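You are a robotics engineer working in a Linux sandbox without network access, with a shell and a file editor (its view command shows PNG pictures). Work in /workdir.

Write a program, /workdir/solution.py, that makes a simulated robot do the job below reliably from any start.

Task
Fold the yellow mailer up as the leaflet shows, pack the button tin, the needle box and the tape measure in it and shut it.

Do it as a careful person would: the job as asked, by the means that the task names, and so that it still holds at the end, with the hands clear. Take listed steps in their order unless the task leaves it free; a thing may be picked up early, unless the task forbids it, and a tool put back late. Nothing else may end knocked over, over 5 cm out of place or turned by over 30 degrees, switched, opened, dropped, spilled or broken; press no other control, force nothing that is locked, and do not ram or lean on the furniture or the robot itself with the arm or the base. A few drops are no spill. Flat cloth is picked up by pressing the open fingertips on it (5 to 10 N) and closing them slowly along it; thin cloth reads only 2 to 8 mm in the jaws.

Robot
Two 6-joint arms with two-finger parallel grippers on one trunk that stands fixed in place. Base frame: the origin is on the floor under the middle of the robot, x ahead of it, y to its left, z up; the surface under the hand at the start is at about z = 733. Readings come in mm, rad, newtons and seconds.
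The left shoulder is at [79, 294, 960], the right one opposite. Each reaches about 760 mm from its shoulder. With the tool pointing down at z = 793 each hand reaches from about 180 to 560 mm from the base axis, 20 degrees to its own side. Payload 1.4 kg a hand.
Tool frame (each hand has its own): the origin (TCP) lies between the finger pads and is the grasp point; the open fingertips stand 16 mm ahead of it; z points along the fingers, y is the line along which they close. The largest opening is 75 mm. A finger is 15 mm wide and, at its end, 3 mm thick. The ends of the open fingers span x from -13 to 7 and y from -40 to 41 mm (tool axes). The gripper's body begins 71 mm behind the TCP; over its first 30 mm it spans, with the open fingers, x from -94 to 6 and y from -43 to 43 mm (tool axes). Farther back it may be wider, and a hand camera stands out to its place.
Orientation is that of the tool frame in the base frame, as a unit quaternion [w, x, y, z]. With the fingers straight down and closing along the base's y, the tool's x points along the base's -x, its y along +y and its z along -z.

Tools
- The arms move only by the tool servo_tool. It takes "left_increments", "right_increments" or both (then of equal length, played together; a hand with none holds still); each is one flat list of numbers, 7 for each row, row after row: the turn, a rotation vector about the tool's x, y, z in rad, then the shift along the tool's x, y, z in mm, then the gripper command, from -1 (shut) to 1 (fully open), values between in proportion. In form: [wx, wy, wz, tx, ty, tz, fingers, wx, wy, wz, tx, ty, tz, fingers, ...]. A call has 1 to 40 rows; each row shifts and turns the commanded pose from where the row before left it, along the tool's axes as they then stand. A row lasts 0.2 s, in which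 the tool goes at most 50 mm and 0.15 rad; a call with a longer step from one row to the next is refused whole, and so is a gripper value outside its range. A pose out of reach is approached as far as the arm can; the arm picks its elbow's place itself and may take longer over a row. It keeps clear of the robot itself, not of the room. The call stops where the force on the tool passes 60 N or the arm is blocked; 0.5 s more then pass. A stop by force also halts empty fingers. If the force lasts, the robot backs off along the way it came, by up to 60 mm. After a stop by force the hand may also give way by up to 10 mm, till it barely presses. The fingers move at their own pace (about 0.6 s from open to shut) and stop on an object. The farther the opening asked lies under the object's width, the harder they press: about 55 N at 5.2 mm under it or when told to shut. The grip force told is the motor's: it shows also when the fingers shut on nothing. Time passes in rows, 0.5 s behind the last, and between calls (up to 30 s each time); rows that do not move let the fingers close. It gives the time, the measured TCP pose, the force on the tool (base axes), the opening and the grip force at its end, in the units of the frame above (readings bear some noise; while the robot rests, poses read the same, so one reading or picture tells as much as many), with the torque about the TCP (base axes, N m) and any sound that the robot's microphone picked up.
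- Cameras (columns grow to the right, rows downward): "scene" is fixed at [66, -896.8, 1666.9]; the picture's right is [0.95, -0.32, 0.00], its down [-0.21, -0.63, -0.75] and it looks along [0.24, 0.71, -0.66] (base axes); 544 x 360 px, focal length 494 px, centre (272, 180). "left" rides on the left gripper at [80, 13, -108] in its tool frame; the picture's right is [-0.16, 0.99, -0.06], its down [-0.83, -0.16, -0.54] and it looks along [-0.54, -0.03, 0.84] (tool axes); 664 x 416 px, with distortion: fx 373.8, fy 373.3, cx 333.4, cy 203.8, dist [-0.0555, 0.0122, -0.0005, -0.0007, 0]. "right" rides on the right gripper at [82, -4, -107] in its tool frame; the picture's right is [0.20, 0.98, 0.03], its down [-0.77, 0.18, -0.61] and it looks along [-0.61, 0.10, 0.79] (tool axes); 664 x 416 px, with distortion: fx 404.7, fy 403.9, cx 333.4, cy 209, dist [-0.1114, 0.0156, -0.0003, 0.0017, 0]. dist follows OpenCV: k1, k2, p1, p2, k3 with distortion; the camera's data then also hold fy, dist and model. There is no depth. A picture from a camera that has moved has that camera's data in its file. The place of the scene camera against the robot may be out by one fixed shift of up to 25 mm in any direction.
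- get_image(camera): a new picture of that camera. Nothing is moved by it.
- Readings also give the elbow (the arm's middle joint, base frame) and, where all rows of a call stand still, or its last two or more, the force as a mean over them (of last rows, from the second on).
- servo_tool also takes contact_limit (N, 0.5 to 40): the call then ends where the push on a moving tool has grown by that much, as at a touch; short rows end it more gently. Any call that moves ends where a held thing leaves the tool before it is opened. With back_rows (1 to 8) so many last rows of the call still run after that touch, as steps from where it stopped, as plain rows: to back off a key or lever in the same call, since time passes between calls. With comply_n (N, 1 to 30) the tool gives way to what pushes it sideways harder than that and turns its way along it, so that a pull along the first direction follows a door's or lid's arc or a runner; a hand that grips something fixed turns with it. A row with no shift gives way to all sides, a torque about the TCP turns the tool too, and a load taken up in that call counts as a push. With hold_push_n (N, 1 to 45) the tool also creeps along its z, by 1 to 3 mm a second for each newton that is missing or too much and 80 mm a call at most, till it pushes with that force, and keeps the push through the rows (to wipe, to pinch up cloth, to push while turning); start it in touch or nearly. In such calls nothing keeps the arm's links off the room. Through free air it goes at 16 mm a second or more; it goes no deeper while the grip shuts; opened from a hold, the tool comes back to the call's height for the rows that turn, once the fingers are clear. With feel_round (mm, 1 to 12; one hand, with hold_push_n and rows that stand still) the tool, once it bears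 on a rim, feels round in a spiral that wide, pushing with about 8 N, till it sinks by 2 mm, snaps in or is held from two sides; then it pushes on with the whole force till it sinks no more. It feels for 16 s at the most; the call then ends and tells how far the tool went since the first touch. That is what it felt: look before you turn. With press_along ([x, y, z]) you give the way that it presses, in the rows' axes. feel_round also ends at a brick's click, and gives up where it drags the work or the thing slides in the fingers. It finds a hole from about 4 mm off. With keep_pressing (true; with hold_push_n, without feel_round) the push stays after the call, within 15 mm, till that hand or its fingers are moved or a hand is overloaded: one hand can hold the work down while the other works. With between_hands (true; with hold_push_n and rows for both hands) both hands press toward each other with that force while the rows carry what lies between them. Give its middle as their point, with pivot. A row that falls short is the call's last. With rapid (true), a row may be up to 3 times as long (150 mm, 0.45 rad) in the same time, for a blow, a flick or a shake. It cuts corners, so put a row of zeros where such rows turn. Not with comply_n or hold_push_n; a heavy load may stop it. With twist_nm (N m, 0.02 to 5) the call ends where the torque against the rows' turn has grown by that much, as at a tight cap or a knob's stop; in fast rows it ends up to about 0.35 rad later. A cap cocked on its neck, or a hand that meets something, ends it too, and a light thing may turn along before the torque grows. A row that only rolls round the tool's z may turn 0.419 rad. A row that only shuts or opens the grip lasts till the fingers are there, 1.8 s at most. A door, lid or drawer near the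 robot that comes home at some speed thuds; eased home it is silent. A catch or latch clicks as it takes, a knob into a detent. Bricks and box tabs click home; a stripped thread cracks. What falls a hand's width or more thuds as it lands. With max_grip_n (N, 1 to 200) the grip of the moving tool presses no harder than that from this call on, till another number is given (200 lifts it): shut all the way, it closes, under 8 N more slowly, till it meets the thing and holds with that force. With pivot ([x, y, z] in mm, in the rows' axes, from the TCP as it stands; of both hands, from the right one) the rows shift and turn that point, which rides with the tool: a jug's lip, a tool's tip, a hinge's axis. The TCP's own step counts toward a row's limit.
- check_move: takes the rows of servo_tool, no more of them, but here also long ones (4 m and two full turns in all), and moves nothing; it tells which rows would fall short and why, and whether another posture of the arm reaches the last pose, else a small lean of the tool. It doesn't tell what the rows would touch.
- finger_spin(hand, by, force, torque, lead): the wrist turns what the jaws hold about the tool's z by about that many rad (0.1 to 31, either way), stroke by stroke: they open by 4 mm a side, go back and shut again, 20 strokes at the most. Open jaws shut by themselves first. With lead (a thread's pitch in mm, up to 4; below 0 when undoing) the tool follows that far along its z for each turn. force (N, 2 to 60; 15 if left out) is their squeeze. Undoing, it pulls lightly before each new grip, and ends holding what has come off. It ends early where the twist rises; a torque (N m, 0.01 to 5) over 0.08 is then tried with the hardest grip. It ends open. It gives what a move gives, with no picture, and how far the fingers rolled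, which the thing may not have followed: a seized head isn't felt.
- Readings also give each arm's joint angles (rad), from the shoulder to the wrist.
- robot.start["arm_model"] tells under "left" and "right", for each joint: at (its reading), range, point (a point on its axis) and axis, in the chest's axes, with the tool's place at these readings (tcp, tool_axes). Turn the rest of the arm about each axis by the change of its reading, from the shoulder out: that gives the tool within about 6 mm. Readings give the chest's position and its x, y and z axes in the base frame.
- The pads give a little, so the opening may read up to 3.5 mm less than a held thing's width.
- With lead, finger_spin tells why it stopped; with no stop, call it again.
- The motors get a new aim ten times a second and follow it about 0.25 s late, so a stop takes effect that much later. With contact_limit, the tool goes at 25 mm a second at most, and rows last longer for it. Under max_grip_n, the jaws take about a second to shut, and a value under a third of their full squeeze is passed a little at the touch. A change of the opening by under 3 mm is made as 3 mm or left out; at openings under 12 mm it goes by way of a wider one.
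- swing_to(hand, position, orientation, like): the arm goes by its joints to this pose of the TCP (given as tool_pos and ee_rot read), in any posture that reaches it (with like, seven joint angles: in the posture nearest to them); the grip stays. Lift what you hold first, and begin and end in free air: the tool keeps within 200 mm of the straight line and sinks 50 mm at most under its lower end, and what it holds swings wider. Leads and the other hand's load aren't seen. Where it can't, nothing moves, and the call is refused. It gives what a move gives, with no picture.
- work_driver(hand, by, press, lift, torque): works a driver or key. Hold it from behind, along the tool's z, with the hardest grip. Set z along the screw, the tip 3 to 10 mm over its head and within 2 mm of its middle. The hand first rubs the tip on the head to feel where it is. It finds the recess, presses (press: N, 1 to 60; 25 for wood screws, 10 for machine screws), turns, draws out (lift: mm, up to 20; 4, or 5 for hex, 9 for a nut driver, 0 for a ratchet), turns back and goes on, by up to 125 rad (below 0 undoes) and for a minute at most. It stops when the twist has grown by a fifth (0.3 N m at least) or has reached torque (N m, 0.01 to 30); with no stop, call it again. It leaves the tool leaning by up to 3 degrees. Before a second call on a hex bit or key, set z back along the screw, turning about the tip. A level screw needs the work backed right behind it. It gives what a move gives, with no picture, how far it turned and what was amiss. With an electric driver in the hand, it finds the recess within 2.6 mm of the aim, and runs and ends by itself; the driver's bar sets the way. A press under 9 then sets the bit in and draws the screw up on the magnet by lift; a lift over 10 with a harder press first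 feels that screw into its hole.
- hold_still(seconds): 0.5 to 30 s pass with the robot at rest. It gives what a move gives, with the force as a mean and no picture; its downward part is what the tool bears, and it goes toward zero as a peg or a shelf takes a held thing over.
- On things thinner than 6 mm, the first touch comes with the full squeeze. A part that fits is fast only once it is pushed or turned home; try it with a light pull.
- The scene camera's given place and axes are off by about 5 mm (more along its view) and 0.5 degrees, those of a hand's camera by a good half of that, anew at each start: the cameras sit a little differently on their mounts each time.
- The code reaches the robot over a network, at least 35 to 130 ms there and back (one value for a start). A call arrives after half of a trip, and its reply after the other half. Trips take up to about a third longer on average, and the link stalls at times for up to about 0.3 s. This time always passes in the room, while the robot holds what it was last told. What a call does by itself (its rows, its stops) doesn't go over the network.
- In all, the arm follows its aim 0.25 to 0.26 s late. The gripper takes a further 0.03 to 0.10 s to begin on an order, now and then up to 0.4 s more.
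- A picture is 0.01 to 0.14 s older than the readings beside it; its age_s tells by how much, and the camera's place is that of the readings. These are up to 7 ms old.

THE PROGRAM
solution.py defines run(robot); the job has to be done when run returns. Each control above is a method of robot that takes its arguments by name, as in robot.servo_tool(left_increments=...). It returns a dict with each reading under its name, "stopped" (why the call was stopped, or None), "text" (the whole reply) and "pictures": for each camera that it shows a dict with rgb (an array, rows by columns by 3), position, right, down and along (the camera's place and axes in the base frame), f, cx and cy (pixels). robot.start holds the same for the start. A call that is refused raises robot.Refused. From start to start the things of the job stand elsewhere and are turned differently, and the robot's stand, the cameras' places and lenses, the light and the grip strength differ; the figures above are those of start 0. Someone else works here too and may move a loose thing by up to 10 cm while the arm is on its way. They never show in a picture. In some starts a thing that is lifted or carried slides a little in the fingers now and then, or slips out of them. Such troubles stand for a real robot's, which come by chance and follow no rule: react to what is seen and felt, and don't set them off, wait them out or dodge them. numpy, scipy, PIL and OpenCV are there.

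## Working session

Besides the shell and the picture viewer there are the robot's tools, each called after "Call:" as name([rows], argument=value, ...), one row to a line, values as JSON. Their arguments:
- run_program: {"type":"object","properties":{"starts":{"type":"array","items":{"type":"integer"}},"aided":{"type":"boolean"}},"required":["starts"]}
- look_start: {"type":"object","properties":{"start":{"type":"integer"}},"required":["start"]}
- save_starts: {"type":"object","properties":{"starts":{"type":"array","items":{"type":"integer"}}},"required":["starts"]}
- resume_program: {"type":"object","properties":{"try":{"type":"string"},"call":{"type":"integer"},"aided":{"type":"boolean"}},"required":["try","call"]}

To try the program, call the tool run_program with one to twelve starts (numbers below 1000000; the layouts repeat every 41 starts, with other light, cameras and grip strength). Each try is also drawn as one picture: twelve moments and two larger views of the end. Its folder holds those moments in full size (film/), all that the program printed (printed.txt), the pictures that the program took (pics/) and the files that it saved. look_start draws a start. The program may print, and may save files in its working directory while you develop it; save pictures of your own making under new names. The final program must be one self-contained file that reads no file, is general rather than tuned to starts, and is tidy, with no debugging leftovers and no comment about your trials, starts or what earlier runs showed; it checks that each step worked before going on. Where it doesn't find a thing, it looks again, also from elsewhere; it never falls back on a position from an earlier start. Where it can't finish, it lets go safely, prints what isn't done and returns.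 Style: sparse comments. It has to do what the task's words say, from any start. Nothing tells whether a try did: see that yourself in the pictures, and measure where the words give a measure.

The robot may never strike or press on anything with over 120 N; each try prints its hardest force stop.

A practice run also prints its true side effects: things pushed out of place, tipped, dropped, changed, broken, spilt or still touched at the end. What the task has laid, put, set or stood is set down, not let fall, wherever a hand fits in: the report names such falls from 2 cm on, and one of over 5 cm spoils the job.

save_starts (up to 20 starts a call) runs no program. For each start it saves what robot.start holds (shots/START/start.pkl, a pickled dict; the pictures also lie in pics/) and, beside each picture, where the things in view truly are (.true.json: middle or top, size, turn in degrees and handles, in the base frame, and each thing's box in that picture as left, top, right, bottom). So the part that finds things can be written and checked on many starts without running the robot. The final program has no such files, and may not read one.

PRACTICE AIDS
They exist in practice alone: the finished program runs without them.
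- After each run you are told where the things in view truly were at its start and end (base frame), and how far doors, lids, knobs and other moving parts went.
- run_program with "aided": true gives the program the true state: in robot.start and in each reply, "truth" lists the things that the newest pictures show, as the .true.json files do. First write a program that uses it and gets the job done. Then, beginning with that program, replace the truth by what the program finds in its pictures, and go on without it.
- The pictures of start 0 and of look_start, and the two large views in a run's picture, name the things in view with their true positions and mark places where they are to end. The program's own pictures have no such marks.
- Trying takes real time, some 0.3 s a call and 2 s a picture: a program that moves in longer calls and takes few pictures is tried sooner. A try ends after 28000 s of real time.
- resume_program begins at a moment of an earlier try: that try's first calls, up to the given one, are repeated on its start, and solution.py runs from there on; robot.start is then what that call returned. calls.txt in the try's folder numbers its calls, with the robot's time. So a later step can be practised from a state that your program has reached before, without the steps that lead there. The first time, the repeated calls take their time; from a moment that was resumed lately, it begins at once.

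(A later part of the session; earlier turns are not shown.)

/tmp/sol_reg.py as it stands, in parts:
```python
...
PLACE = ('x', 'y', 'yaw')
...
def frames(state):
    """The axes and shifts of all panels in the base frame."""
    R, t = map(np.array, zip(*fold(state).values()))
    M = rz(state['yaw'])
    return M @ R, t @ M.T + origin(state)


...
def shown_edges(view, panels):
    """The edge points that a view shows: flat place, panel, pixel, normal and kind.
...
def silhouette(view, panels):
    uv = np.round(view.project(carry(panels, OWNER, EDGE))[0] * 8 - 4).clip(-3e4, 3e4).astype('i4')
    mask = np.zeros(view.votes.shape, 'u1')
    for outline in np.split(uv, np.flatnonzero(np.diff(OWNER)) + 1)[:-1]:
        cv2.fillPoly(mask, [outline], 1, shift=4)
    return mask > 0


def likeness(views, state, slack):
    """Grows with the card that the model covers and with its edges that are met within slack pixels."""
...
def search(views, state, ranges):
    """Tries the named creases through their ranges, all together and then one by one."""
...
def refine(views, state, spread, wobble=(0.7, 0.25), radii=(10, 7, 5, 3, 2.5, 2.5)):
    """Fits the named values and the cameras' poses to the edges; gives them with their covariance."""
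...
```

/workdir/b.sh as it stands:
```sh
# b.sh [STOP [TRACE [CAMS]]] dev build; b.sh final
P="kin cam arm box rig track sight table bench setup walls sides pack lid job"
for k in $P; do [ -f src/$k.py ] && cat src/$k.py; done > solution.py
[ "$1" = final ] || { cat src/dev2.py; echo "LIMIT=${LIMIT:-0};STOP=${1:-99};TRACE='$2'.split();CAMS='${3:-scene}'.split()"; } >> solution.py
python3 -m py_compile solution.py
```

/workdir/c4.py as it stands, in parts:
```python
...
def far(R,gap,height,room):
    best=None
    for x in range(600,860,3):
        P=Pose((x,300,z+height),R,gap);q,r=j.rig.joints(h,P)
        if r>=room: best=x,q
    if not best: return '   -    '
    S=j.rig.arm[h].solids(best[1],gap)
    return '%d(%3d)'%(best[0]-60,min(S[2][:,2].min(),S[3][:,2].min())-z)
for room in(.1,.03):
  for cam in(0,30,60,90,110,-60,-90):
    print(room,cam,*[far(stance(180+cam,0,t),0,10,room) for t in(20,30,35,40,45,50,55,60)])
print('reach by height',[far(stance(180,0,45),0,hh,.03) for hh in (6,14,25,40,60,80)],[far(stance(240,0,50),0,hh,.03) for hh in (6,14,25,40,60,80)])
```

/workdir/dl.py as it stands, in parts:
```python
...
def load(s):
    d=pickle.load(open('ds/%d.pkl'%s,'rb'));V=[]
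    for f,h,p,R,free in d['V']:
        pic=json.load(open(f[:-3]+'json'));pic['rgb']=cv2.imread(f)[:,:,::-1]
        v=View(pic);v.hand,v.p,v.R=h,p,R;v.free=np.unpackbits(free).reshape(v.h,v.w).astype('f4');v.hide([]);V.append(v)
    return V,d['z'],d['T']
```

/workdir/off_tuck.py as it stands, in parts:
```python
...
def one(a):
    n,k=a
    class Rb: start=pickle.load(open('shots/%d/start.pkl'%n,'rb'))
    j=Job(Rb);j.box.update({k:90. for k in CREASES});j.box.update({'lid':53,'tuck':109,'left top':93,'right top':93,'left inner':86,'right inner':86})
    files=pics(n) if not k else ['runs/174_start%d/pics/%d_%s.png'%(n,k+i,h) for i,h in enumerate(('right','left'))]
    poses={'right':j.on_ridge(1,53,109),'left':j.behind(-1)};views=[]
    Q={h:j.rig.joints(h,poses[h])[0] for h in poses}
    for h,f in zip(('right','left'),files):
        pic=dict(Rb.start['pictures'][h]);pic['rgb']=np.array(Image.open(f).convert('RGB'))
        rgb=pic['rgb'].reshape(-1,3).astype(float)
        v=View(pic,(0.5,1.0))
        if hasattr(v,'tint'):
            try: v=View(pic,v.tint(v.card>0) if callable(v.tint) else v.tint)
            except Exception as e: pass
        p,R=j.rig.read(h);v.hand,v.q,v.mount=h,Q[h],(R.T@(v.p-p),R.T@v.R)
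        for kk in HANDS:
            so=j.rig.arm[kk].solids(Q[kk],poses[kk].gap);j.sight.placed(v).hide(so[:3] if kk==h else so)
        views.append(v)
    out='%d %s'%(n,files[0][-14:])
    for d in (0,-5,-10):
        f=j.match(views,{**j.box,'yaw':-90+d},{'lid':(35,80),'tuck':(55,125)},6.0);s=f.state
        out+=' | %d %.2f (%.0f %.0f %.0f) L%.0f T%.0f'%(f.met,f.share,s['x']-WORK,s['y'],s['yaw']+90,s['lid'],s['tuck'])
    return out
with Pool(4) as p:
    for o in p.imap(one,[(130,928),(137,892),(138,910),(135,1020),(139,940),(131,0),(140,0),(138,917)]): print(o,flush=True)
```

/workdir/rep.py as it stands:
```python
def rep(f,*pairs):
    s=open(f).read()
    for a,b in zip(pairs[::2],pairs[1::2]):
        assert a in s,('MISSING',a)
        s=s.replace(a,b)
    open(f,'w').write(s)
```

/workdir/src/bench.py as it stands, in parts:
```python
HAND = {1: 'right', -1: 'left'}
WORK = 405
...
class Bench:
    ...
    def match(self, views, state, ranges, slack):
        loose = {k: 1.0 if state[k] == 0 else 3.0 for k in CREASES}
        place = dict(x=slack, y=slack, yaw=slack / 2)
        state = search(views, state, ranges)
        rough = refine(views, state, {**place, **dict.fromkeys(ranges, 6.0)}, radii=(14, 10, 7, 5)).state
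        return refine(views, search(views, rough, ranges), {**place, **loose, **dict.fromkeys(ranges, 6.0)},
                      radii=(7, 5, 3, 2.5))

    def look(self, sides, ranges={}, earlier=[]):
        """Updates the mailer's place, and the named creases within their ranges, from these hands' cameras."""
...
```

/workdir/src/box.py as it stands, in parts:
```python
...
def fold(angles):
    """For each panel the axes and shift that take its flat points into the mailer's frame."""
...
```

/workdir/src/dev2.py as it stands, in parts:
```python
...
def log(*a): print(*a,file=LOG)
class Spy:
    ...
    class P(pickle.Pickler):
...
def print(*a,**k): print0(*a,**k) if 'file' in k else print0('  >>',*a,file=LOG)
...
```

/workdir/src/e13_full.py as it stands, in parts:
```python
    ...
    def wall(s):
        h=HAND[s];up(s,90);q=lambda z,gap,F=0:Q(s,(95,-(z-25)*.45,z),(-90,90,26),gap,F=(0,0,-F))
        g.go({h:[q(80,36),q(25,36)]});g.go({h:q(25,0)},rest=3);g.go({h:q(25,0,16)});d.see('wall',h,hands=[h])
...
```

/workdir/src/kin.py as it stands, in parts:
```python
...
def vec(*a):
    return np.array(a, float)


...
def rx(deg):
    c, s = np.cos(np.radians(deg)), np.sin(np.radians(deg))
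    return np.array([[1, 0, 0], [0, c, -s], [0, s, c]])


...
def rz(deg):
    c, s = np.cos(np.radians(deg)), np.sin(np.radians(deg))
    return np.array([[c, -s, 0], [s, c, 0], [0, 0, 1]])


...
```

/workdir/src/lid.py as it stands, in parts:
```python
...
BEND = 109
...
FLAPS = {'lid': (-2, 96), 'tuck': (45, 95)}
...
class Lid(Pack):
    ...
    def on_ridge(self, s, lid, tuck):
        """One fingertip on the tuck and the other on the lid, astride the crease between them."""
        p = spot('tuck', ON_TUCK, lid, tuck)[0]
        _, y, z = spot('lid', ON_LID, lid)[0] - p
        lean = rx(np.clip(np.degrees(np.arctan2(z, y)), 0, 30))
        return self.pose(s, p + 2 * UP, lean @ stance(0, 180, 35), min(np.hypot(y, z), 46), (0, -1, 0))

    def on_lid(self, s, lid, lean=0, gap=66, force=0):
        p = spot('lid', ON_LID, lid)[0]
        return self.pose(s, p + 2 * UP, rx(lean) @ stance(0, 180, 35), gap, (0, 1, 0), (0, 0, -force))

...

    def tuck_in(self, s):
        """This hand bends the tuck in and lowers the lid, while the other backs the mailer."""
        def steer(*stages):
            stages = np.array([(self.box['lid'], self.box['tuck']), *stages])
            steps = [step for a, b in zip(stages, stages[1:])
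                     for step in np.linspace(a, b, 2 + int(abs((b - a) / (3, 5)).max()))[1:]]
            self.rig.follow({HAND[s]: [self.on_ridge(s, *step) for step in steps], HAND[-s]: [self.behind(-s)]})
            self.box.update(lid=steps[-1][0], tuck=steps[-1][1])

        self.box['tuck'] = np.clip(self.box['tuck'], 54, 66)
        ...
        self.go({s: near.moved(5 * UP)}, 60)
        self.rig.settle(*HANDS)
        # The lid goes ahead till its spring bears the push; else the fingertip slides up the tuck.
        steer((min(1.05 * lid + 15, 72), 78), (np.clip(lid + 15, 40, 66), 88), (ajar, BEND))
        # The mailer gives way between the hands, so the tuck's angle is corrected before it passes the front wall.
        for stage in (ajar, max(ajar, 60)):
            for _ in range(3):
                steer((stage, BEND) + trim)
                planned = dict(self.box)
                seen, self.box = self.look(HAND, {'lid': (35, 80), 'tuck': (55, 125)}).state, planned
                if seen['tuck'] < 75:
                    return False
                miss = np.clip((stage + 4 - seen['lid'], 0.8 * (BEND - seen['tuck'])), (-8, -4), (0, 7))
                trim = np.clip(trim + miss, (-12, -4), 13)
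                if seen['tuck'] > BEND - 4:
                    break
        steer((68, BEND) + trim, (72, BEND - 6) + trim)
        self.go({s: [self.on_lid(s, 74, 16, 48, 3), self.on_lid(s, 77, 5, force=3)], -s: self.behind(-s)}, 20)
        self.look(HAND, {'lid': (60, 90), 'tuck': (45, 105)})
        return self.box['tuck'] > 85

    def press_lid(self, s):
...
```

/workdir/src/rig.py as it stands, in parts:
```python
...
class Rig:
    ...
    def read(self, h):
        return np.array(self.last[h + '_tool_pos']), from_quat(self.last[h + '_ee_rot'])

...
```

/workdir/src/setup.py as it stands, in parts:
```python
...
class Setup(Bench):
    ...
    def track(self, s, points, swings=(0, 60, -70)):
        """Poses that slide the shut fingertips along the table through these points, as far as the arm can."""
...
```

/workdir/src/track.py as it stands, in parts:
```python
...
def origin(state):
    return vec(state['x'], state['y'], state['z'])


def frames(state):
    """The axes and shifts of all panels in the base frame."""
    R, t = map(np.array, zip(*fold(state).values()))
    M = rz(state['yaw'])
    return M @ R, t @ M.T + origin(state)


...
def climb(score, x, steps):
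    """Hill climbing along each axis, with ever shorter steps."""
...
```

View /workdir/pics/m1.png

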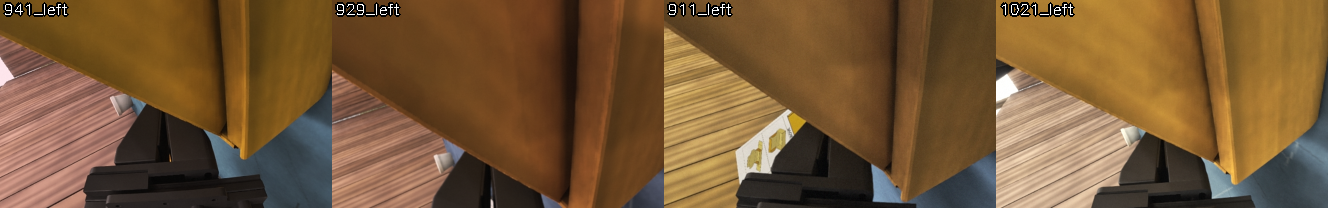

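```bash
cd /workdir && grep -n "def fold" -A12 src/box.py && python3 - <<'E'
from rep import rep
rep('src/track.py','''    """The axes and shifts of all panels in the base frame."""
    R, t = map(np.array, zip(*fold(state).values()))
    M = rz(state['yaw'])
    return M @ R, t @ M.T + origin(state)
''','''    """The axes and shifts of all panels in the base frame. The tray may be rocked back under the lid."""
    rock, hinge = state.get('rock', 0), vec(0, 60, 52)
    R, t = map(np.array, zip(*fold({**state, 'lid': state.get('lid', 0) + rock}).values()))
    M, back = rz(state['yaw']), rx(-rock)
    return M @ back @ R, ((t - hinge) @ back.T + hinge) @ M.T + origin(state)
''')
s=open('off_tuck.py').read()
s=s.replace("for d in (0,-5,-10):","for d in (0,9,18):").replace("{**j.box,'yaw':-90+d},{'lid':(35,80),'tuck':(55,125)},6.0","{**j.box,'rock':d,'lid':53-d},{'lid':(25,80),'rock':(0,30),'tuck':(55,125)},4.0").replace("L%.0f T%.0f'","L%.0f T%.0f R%.0f'").replace("s['tuck'])","s['tuck'],s['rock'])").replace("(138,917)]","(138,917),(130,950),(137,911),(135,1080)]").replace("Pool(4)","Pool(2)")
open('off_tuck.py','w').write(s)
E
sh b.sh final; timeout 80 python3 off_tuck.py
```

```text
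36:def fold(angles):
37-    """For each panel the axes and shift that take its flat points into the mailer's frame."""
38-    out = {'base': (np.eye(3), vec(0, 0, 1.5))}
39-    for k in CREASES:
40-        parent, u, crease, _ = PANELS[k]
41-        R, t = out[parent]
42-        H = turn(np.radians(angles.get(k, 0.0)) * vec(u[1], -u[0], 0))
43-        out[k] = R @ H, t + crease * R @ (u - H @ u)
44-    return out
130 /928_right.png | 65 0.49 (-5 1 -1) L46 T117 R0 | 65 0.49 (-5 1 -1) L46 T117 R0 | 65 0.49 (-5 1 -1) L46 T117 R0
137 /892_right.png | 71 0.33 (-3 -3 2) L26 T125 R1 | 71 0.33 (-3 -3 2) L26 T125 R1 | 71 0.33 (-3 -3 2) L26 T125 R1
138 /910_right.png | 75 0.38 (-4 2 -1) L32 T103 R1 | 75 0.38 (-4 2 -1) L32 T103 R1 | 75 0.38 (-4 2 -1) L32 T103 R1
135 1020_right.png | 79 0.61 (-1 -3 -0) L54 T117 R1 | 79 0.61 (-1 -3 -0) L54 T117 R1 | 79 0.61 (-1 -3 -0) L54 T117 R1
139 /940_right.png | 69 0.42 (-1 -1 1) L52 T109 R8 | 69 0.42 (-1 -1 1) L52 T109 R8 | 69 0.42 (-1 -1 1) L52 T109 R8
131 /893_right.png | 105 0.68 (-1 2 -1) L57 T105 R0 | 105 0.68 (-1 2 -1) L57 T105 R0 | 105 0.68 (-1 2 -1) L57 T105 R0
140 /919_right.png | 85 0.71 (2 1 0) L49 T108 R1 | 85 0.71 (2 1 0) L49 T108 R1 | 85 0.71 (2 1 0) L49 T108 R1
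138 /917_right.png | 46 0.20 (-4 -2 5) L26 T102 R-1 | 46 0.20 (-4 -2 5) L26 T102 R-1 | 46 0.20 (-4 -2 5) L26 T102 R-1
130 /950_right.png | 119 0.50 (-1 6 1) L65 T88 R21 | 119 0.50 (-1 6 1) L65 T88 R21 | 119 0.50 (-1 6 1) L65 T88 R21
137 /911_right.png | 65 0.34 (-0 -0 4) L26 T55 R20 | 65 0.34 (-0 -0 4) L26 T55 R20 | 65 0.34 (-0 -0 4) L26 T55 R20
135 1080_right.png | 82 0.69 (-1 -0 -0) L56 T126 R1 | 82 0.69 (-1 -0 -0) L56 T126 R1 | 82 0.69 (-1 -0 -0) L56 T126 R1
```

```bash
cd /workdir && python3 - <<'E'
s=open('off_tuck.py').read()
a=s.index("    for d in (0,9,18):");b=s.index("    return out")
s=s[:a]+'''    best=None
    for d in (0,7,14,21):
        st=max(({**j.box,'rock':d,'lid':l-d,'x':WORK+dx,'yaw':-90+w} for l in (45,50,55,60) for dx in (-6,-2,2,6) for w in (-6,-3,0,3)),key=lambda s:likeness(views,s,8))
        st=refine(views,st,dict(x=5,y=5,z=3,yaw=3,lid=6,rock=6),wobble=(2,1),radii=(14,10,7,5))
        f=refine(st.views,search(st.views,st.state,{'tuck':(60,135)}),dict(x=3,y=3,yaw=2,lid=6,rock=6,tuck=6),radii=(5,3,2.5));s=f.state
        out+=' | %d %.2f (%.0f %.0f %.0f) L%.0f T%.0f R%.0f'%(f.met,f.share,s['x']-WORK,s['y'],s['yaw']+90,s['lid'],s['tuck'],s['rock'])
        if not best or f.met>best.met: best=f
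    ims=[]
    for v in best.views:
        im=v.rgb[:,:,::-1].copy()
        for u in shown_edges(v,frames(best.state))[2]: cv2.circle(im,(int(u[0]),int(u[1])),2,(255,0,0),-1)
        ims.append(im)
    cv2.imwrite('pics/o%d_%d.png'%(n,k),np.vstack(ims))
'''+s[b:]
s=s.replace("(135,1020),(139,940),(131,0),(140,0),(138,917),(130,950),(137,911),(135,1080)","(139,940),(138,917),(130,950)")
open('off_tuck2.py','w').write(s)
E
timeout 70 python3 off_tuck2.py; python3 -c "
import cv2,numpy as np
cv2.imwrite('pics/m1.png',cv2.resize(np.hstack([cv2.imread('pics/o%s.png'%k)[:,100:] for k in '130_928 137_892 138_910 139_940'.split()]),None,fx=.8,fy=.8,interpolation=cv2.INTER_AREA))"
```

```text
130 /928_right.png | 87 0.55 (4 -0 4) L53 T110 R-4 | 53 0.48 (6 1 2) L54 T104 R8 | 39 0.31 (1 1 0) L42 T109 R12 | 47 0.36 (5 3 -1) L39 T98 R19
137 /892_right.png | 47 0.28 (10 1 -6) L45 T97 R4 | 58 0.38 (0 -1 -5) L38 T98 R5 | 35 0.25 (5 -0 -5) L35 T94 R15 | 106 0.47 (5 0 2) L35 T135 R17
138 /910_right.png | 94 0.57 (5 0 -3) L46 T108 R2 | 67 0.42 (0 -0 -2) L37 T109 R0 | 56 0.36 (6 8 -3) L45 T106 R8 | 56 0.32 (5 4 -2) L39 T99 R17
139 /940_right.png | 95 0.65 (-5 -0 -1) L53 T118 R-1 | 88 0.52 (2 6 -1) L48 T110 R8 | 52 0.38 (-2 2 0) L47 T111 R13 | 55 0.35 (8 -3 -0) L38 T99 R20
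138 /917_right.png | 69 0.48 (2 -1 -1) L45 T101 R-2 | 66 0.40 (-2 1 -3) L36 T108 R3 | 33 0.21 (5 5 -7) L42 T98 R10 | 29 0.24 (9 -1 -10) L41 T90 R23
130 /950_right.png | 105 0.57 (2 0 1) L50 T109 R1 | 75 0.44 (-5 -3 2) L51 T135 R9 | 28 0.23 (3 0 2) L45 T109 R10 | 62 0.36 (-3 -3 1) L38 T110 R19
```

View /workdir/pics/m1.png

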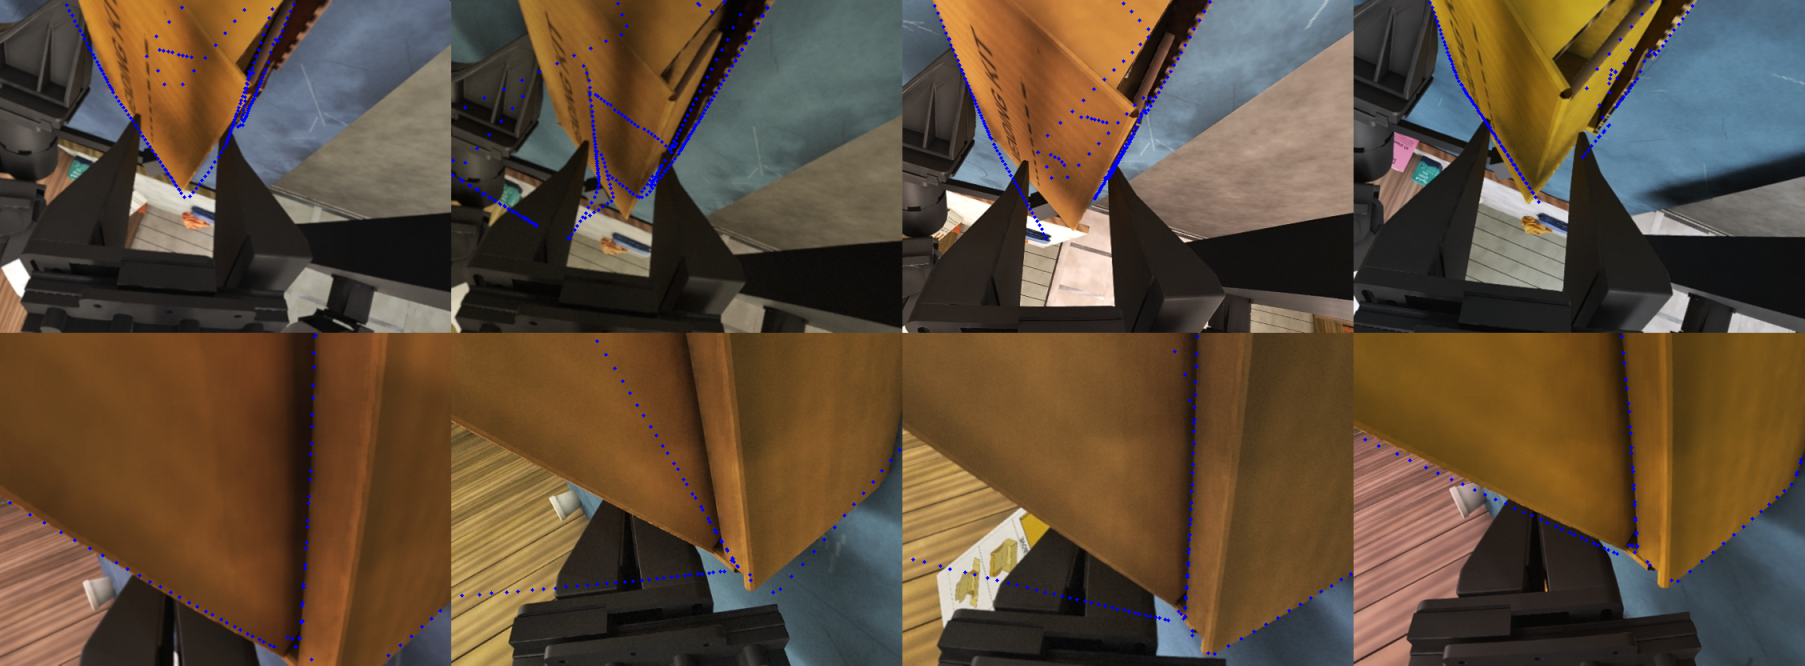

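```bash
cd /workdir && cp keep/src6/track.py src/track.py && sh b.sh final && grep -n "votes" src/cam.py && python3 - <<'E'
s=open('off_tuck.py').read()
a=s.index("    for d in (0,9,18):");b=s.index("    return out")
s=s[:a]+'''    for v in views: v.votes=np.minimum(v.votes,0)
    fs=[j.match(views,j.box,{'lid':(46,72),'tuck':(55,125)},4.0)]
    for v in views: v.votes=v.votes*0
    fs+=[j.match(views,j.box,{'lid':(46,72),'tuck':(55,125)},4.0)]
    names=('x','y','yaw','lid','tuck');sc=np.array((1,1,.5,1,2))
    mv=lambda d:{**j.box,**{k:j.box[k]+x for k,x in zip(names,d*sc)}}
    st=max((mv(climb(lambda d:likeness(views,mv(d),8),np.array((0,0,0,l,-l*.5)),(3,1.5))) for l in (0,6)),key=lambda s:likeness(views,s,8))
    fs+=[refine(views,st,dict(x=4,y=4,z=2,yaw=2,lid=6,tuck=6,back=2),wobble=(1.5,.7),radii=(10,7,5,3,2.5))]
    for f in fs:
        s=f.state;out+=' | %d %.2f (%.0f %.0f %.0f) L%.0f T%.0f'%(f.met,f.share,s['x']-WORK,s['y'],s['yaw']+90,s['lid'],s['tuck'])
    ims=[]
    for v in f.views:
        im=v.rgb[:,:,::-1].copy()
        for u in shown_edges(v,frames(f.state))[2]: cv2.circle(im,(int(u[0]),int(u[1])),2,(255,0,0),-1)
        ims.append(im)
    cv2.imwrite('pics/o%d_%d.png'%(n,k),np.vstack(ims))
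'''+s[b:]
s=s.replace("(135,1080)]","(130,941)]")
open('off_tuck2.py','w').write(s)
E
timeout 70 python3 off_tuck2.py; python3 -c "
import cv2,numpy as np
cv2.imwrite('pics/m1.png',cv2.resize(np.hstack([cv2.imread('pics/o%s.png'%k)[:,100:] for k in '130_928 137_892 138_910 139_940'.split()]),None,fx=.8,fy=.8,interpolation=cv2.INTER_AREA))"
```

```text
31:        self.votes = cv2.resize((self.card - other) * self.free, None, fx=0.5, fy=0.5)
130 /928_right.png | 78 0.62 (-1 3 -1) L55 T126 | 55 0.59 (-1 3 -1) L60 T111 | 75 0.63 (-1 1 0) L55 T114
137 /892_right.png | 85 0.60 (-4 1 2) L54 T125 | 85 0.60 (-4 1 2) L54 T125 | 99 0.64 (-4 -1 2) L51 T118
138 /910_right.png | 86 0.61 (-1 2 -1) L57 T105 | 93 0.62 (-1 2 -1) L60 T126 | 102 0.75 (-2 -1 -1) L58 T109
135 1020_right.png | 99 0.74 (1 -6 -0) L53 T122 | 99 0.74 (1 -6 -0) L53 T122 | 98 0.69 (2 -5 -1) L54 T117
139 /940_right.png | 103 0.65 (-3 -4 1) L43 T116 | 103 0.67 (-3 -4 1) L44 T115 | 125 0.73 (-3 -5 1) L53 T113
131 /893_right.png | 104 0.65 (-2 3 0) L54 T106 | 109 0.68 (-2 3 0) L54 T107 | 118 0.76 (-6 3 0) L58 T106
140 /919_right.png | 101 0.70 (-1 0 1) L53 T127 | 104 0.69 (3 0 1) L49 T109 | 105 0.76 (2 0 0) L56 T111
138 /917_right.png | 42 0.34 (-1 3 -1) L59 T94 | 42 0.34 (-1 3 -1) L59 T94 | 83 0.47 (-3 -3 2) L52 T107
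130 /950_right.png | 98 0.63 (-12 -4 1) L51 T122 | 98 0.63 (-12 -4 1) L51 T122 | 65 0.50 (-1 -1 1) L62 T121
137 /911_right.png | 117 0.53 (-8 -2 4) L52 T107 | 117 0.53 (-8 -2 4) L52 T106 | 119 0.54 (-9 -3 4) L54 T108
130 /941_right.png | 94 0.63 (2 0 1) L64 T125 | 63 0.59 (2 1 1) L59 T95 | 77 0.59 (2 -0 0) L57 T133
```

View /workdir/pics/m1.png

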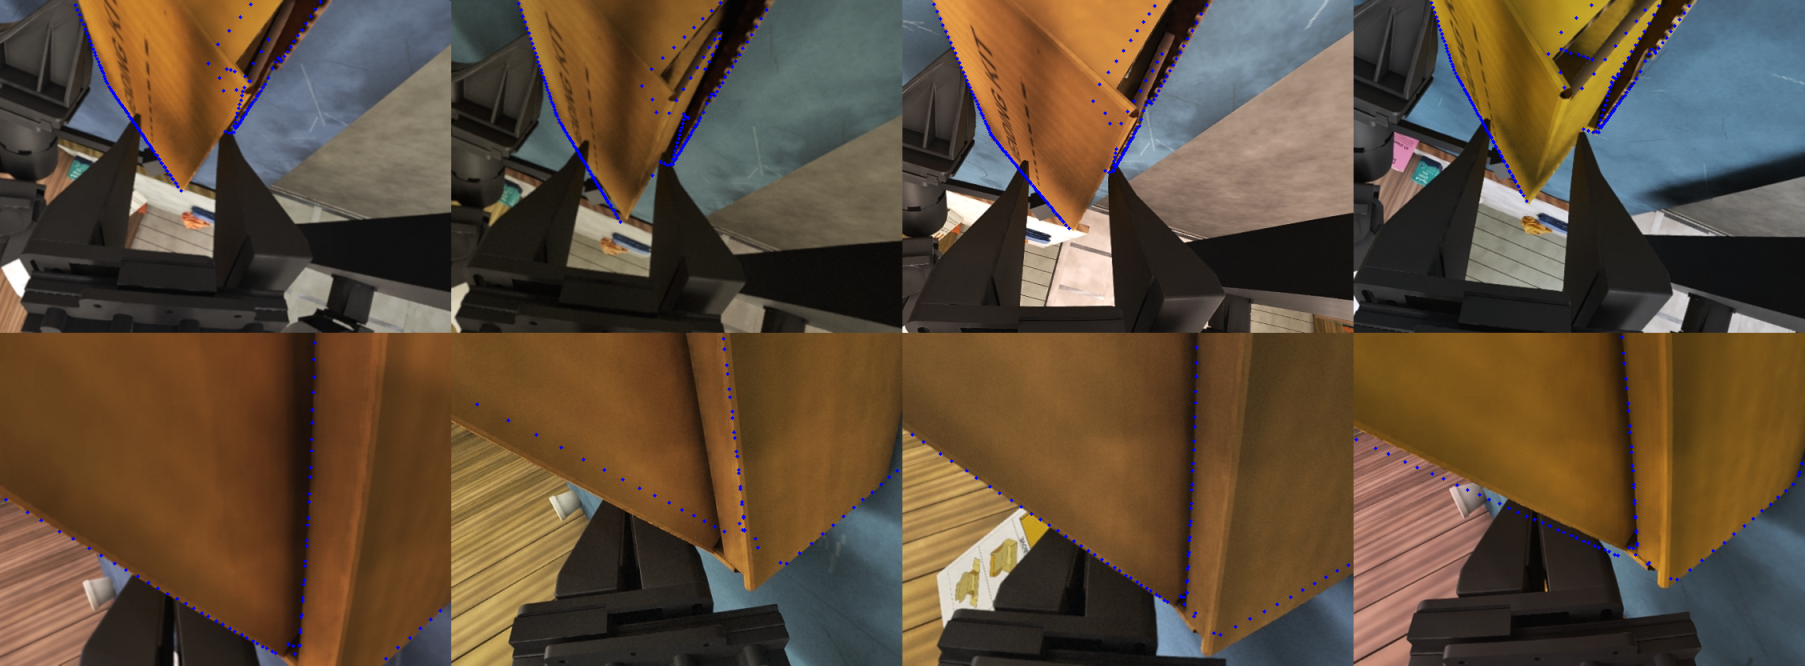

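```bash
cd /workdir && python3 - <<'E'
from rep import rep
rep('src/lid.py','''    def tuck_in(self, s):
''','''    def gauge_tuck(self, lid):
        """The angles of lid and tuck between the fingers, by the good fit that is nearest to what was meant."""
        def moved(d):
            return {**meant, **{k: meant[k] + x for k, x in zip(spread, d * (1, 1, 0.5, 1, 2))}}

        views, meant = self.views(*HAND), {**self.box, 'lid': lid, 'tuck': BEND}
        spread = dict(x=4, y=4, yaw=2, lid=6, tuck=6, z=2, back=2)
        for view in views:
            view.doubt_card()
        near = [moved(climb(lambda d: likeness(views, moved(d), 8), (0, 0, 0, a, -a / 2), (3, 1.5))) for a in (0, 6)]
        fits = [self.match(views, meant, {'lid': (lid - 7, lid + 19), 'tuck': (55, 125)}, 4.0),
                refine(views, max(near, key=lambda state: likeness(views, state, 8)), spread, (1.5, 0.7))]
        good = [fit.state for fit in fits if fit.share > 0.6 and fit.met > 0.8 * max(f.met for f in fits)]
        return min(good, key=lambda state: abs(state['tuck'] - BEND), default=meant)

    def tuck_is_out(self, s):
        views = self.views(s, -s)
        views[1].doubt_card()
        fit = self.match(views, self.box, {'lid': (66, 90), 'tuck': (45, 105)}, 4.0)
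        if fit.share < 0.55:
            return False
        self.box.update({k: fit.state[k] for k in (*PLACE, *FLAPS)})
        return self.box['tuck'] < 75

    def tuck_in(self, s):
''')
rep('src/lid.py','''                planned = dict(self.box)
                seen, self.box = self.look(HAND, {'lid': (35, 80), 'tuck': (55, 125)}).state, planned
                if seen['tuck'] < 75:''','''                seen = self.gauge_tuck(stage)
                if seen['tuck'] < 70:''')
rep('src/lid.py',"trim = np.clip(trim + miss, (-12, -4), 13)","trim = np.clip(trim + miss, (-12, -3), 10)")
rep('src/lid.py','''        self.look(HAND, {'lid': (60, 90), 'tuck': (45, 105)})
        return self.box['tuck'] > 85
''','''        return not self.tuck_is_out(s)
''')
rep('src/cam.py','''        self.votes = cv2.resize((self.card - other) * self.free, None, fx=0.5, fy=0.5)
''','''        self.votes = cv2.resize((self.card - other) * self.free, None, fx=0.5, fy=0.5)

    def doubt_card(self):
        """For level views, in which a wall of the card's colour may show behind the mailer."""
        self.votes = np.minimum(self.votes, 0)
''')
s=open('off_tuck.py').read()
s=s.replace("    n,k=a\n","    n,k,lid,run=a\n").replace("['runs/174_start%d/pics/%d_%s.png'%(n,k+i,h) for","['runs/%d_start%d/pics/%03d_%s.png'%(run,n,k+i,h) for").replace("j.on_ridge(1,53,109)","j.on_ridge(1,lid,109) if lid<70 else j.on_lid(1,77,5)")
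a=s.index("    for d in (0,9,18):");b=s.index("    return out")
s=s[:a]+'''    j.views=lambda *a:views
    if lid<70: s=j.gauge_tuck(lid)
    else: j.box.update(lid=72,tuck=103);out+=' out=%s'%j.tuck_is_out(1);s=j.box
    out+=' run%d (%.0f %.0f %.0f) L%.1f T%.1f'%(run,s['x']-WORK,s['y'],s['yaw']+90,s['lid'],s['tuck'])
    return out
def num(run,i):
    r='runs/%d_start111'%run;n=[int(l.split()[0]) for l in open(r+'/log.txt') if 'tuck_in' in l and '~' in l][i]
    d=pickle.load(open(r+'/look%04d.pkl'%n,'rb'))['views'][0]['n']
    calls=[int(l.split()[0]) for l in open(r+'/calls.txt') if 'get_image' in l];P=sorted(int(f.split('/')[-1].split('_')[0]) for f in glob.glob(r+'/pics/*.png'))
    return dict(zip(calls[::-1],P[::-1]))[d]
L=[(n,k,l,174) for n,k,l in [(130,928,53),(137,892,53),(138,910,53),(135,1020,53),(139,940,53),(139,951,60),(130,964,77),(135,1036,77),(139,964,77),(135,1100,77)]]
for run,i,l in ((164,0,53),(166,0,53),(164,3,77),(163,0,77)):
    try: L.append((111,num(run,i),l,run))
    except Exception as e: print('skip',run,repr(e))
def safe(a):
    try: return one(a)
    except Exception as e: return '%s %r'%(a,e)
with Pool(2) as p:
    for o in p.imap(safe,L): print(o,flush=True)
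'''
open('off_tuck3.py','w').write(s)
E
sh b.sh final; sed -n 22,38p src/cam.py
```

```text
        """Leaves out what these convex solids cover."""
        for corners in solids:
            X = (corners - self.p) @ self.R
            X = X[X[:, 2] > 20]
            if len(X) > 2:
                hull = cv2.convexHull(self.pixels(X)[0].astype('i4'))
                cv2.fillPoly(self.free, [hull], 0)
                cv2.polylines(self.free, [hull], True, 0, 12)
        other = (self.smooth.max(2) > 45) & (self.warm == 0)
        self.votes = cv2.resize((self.card - other) * self.free, None, fx=0.5, fy=0.5)

    def doubt_card(self):
        """For level views, in which a wall of the card's colour may show behind the mailer."""
        self.votes = np.minimum(self.votes, 0)

    def nudged(self, d):
        """The same picture from a camera shifted (mm) and turned (deg) in its own axes."""
```

Call:
save_starts(starts=[111])

```text
shots/111: start.pkl, pics/000_scene.true.json, pics/000_right.true.json, pics/000_left.true.json
```

```bash
cd /workdir && timeout 70 python3 off_tuck3.py
```

```text
(130, 928, 53, 174) TypeError("can't multiply sequence by non-int of type 'tuple'")
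(137, 892, 53, 174) TypeError("can't multiply sequence by non-int of type 'tuple'")
(138, 910, 53, 174) TypeError("can't multiply sequence by non-int of type 'tuple'")
(135, 1020, 53, 174) TypeError("can't multiply sequence by non-int of type 'tuple'")
(139, 940, 53, 174) TypeError("can't multiply sequence by non-int of type 'tuple'")
(139, 951, 60, 174) TypeError("can't multiply sequence by non-int of type 'tuple'")
130 /964_right.png out=False run174 (-6 1 0) L74.7 T85.0
135 1036_right.png out=True run174 (-8 -3 2) L74.7 T69.7
139 /964_right.png out=False run174 (-5 1 3) L74.0 T85.4
135 1100_right.png out=True run174 (-15 -2 1) L73.1 T65.4
(111, 911, 53, 164) TypeError("can't multiply sequence by non-int of type 'tuple'")
(111, 921, 53, 166) TypeError("can't multiply sequence by non-int of type 'tuple'")
111 /954_right.png out=False run164 (0 0 0) L72.0 T103.0
111 /899_right.png out=True run163 (-1 1 1) L75.5 T58.1
```

```bash
cd /workdir && python3 - <<'E'
from rep import rep
rep('src/lid.py',"(0, 0, 0, a, -a / 2), (3, 1.5))) for a in (0, 6)]","np.r_[0, 0, 0, a, -a / 2], (3, 1.5))) for a in (0, 6)]")
rep('src/lid.py','''        if fit.share < 0.55:
            return False
        self.box.update({k: fit.state[k] for k in (*PLACE, *FLAPS)})
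        return self.box['tuck'] < 75
''','''        if fit.share > 0.55:
            self.box.update({k: fit.state[k] for k in (*PLACE, 'lid')})
        outside, inside = (silhouette(fit.views[0], frames({**fit.state, 'tuck': a})) for a in (55, 100))
        votes = views[0].votes[outside & ~inside]
        print('DBG', len(votes), votes.sum(), fit.share)
        return votes.sum() > 100 + 0.2 * len(votes)
''')
rep('src/lid.py','''    def tuck_is_out(self, s):
''','''    def tuck_is_out(self, s):
        """Looks for card where the tuck would jut out over the front wall."""
''')
E
sh b.sh final; timeout 45 python3 -u off_tuck3.py; sed -i "/print('DBG'/d" src/lid.py; sh b.sh final
```

```text
130 /928_right.png run174 (-1 3 -1) L55.0 T125.6
137 /892_right.png run174 (0 0 0) L53.0 T109.0
138 /910_right.png run174 (-2 -0 -1) L58.1 T110.7
135 1020_right.png run174 (0 -7 0) L55.7 T112.3
139 /940_right.png run174 (-4 -6 1) L53.0 T112.8
139 /951_right.png run174 (1 -5 2) L53.9 T112.0
DBG 3615 -2624.5 0.7772020725388601
130 /964_right.png out=False run174 (-6 1 0) L74.7 T103.0
DBG 4137 -207.75 0.6307053941908713
135 1036_right.png out=False run174 (-8 -3 2) L74.7 T103.0
DBG 4683 -2396.75 0.6037735849056604
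139 /964_right.png out=False run174 (-5 1 3) L74.0 T103.0
DBG 2692 -113.5 0.5529953917050692
135 1100_right.png out=False run174 (-15 -2 1) L73.1 T103.0
111 /911_right.png run164 (2 3 -2) L60.2 T125.0
DBG 3134 1708.75 0.48484848484848486
111 /921_right.png run166 (-4 2 -0) L65.0 T115.0
111 /954_right.png out=True run164 (0 0 0) L72.0 T103.0
DBG 4742 3516.5 0.6009174311926605
111 /899_right.png out=True run163 (-1 1 1) L75.5 T103.0
```

```bash
cd /workdir && python3 - <<'E'
from rep import rep
rep('src/lid.py','''        for view in views:
            view.doubt_card()
''','''        views[1].doubt_card()
''')
rep('src/lid.py',"def gauge_tuck(self, lid):","def gauge_tuck(self, s, lid):")
rep('src/lid.py',"views, meant = self.views(*HAND),","views, meant = self.views(s, -s),")
rep('src/lid.py',"self.gauge_tuck(stage)","self.gauge_tuck(s, stage)")
rep('src/lid.py',"        good = [fit.state","        print('DBG', [(f.met, round(f.share, 2), round(f.state['lid']), round(f.state['tuck'])) for f in fits])\n        good = [fit.state")
s=open('off_tuck3.py').read().replace("j.gauge_tuck(lid)","j.gauge_tuck(1,lid)").replace(",(130,964,77),(135,1036,77),(139,964,77),(135,1100,77)",",(130,932,53),(131,893,53),(140,919,53)").replace(",(164,3,77),(163,0,77)",",(166,1,53)")
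open('off_tuck3.py','w').write(s)
E
sh b.sh final; timeout 40 python3 -u off_tuck3.py | sed 's/np.[a-z0-9]*//g'; sed -i "/print('DBG'/d" src/lid.py; sh b.sh final; grep -c DBG solution.py
```

```text
DBG [((78), (0.62), 55, 126), ((88), (0.55), 53, 109)]
130 /928_right.png run174 (-1 3 -1) L55.0 T125.6
DBG [((85), (0.6), 54, 125), ((101), (0.54), 57, 112)]
137 /892_right.png run174 (0 0 0) L53.0 T109.0
DBG [((86), (0.61), 57, 105), ((105), (0.75), 58, 111)]
138 /910_right.png run174 (-2 -0 -1) L58.1 T110.7
DBG [((99), (0.74), 53, 122), ((91), (0.64), 56, 112)]
135 1020_right.png run174 (0 -7 0) L55.7 T112.3
DBG [((88), (0.58), 49, 112), ((128), (0.76), 52, 114)]
139 /940_right.png run174 (-2 -6 1) L51.6 T114.2
DBG [((111), (0.79), 54, 116), ((113), (0.73), 56, 105)]
139 /951_right.png run174 (-4 -4 2) L55.7 T105.2
DBG [((90), (0.57), 53, 125), ((85), (0.6), 54, 119)]
130 /932_right.png run174 (-1 -1 3) L53.9 T118.5
DBG [((104), (0.65), 54, 106), ((120), (0.77), 57, 106)]
131 /893_right.png run174 (-2 3 0) L54.3 T106.4
DBG [((101), (0.7), 53, 127), ((98), (0.73), 54, 109)]
140 /919_right.png run174 (1 1 0) L53.8 T109.0
DBG [((67), (0.59), 61, 104), ((68), (0.55), 58, 104)]
111 /911_right.png run164 (0 0 0) L53.0 T109.0
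DBG [((90), (0.55), 61, 118), ((96), (0.76), 61, 102)]
DBG [((101), (0.63), 64, 85), ((111), (0.77), 65, 103)]
111 /921_right.png run166 (-4 2 0) L64.6 T103.0
111 /935_right.png run166 (2 0 1) L61.4 T101.7
0
```

```bash
cd /workdir && cp solution.py keep/final5.py && cp -r src keep/src7 && grep -n "def gauge_tuck" -A26 solution.py
```

```text
1989:    def gauge_tuck(self, s, lid):
1990-        """The angles of lid and tuck between the fingers, by the good fit that is nearest to what was meant."""
1991-        def moved(d):
1992-            return {**meant, **{k: meant[k] + x for k, x in zip(spread, d * (1, 1, 0.5, 1, 2))}}
1993-
1994-        views, meant = self.views(s, -s), {**self.box, 'lid': lid, 'tuck': BEND}
1995-        spread = dict(x=4, y=4, yaw=2, lid=6, tuck=6, z=2, back=2)
1996-        views[1].doubt_card()
1997-        near = [moved(climb(lambda d: likeness(views, moved(d), 8), np.r_[0, 0, 0, a, -a / 2], (3, 1.5))) for a in (0, 6)]
1998-        fits = [self.match(views, meant, {'lid': (lid - 7, lid + 19), 'tuck': (55, 125)}, 4.0),
1999-                refine(views, max(near, key=lambda state: likeness(views, state, 8)), spread, (1.5, 0.7))]
2000-        good = [fit.state for fit in fits if fit.share > 0.6 and fit.met > 0.8 * max(f.met for f in fits)]
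2001-        return min(good, key=lambda state: abs(state['tuck'] - BEND), default=meant)
2002-
2003-    def tuck_is_out(self, s):
2004-        """Looks for card where the tuck would jut out over the front wall."""
2005-        views = self.views(s, -s)
2006-        views[1].doubt_card()
2007-        fit = self.match(views, self.box, {'lid': (66, 90), 'tuck': (45, 105)}, 4.0)
2008-        if fit.share > 0.55:
2009-            self.box.update({k: fit.state[k] for k in (*PLACE, 'lid')})
2010-        outside, inside = (silhouette(fit.views[0], frames({**fit.state, 'tuck': a})) for a in (55, 100))
2011-        votes = views[0].votes[outside & ~inside]
2012-        return votes.sum() > 100 + 0.2 * len(votes)
2013-
2014-    def tuck_in(self, s):
2015-        """This hand bends the tuck in and lowers the lid, while the other backs the mailer."""
```

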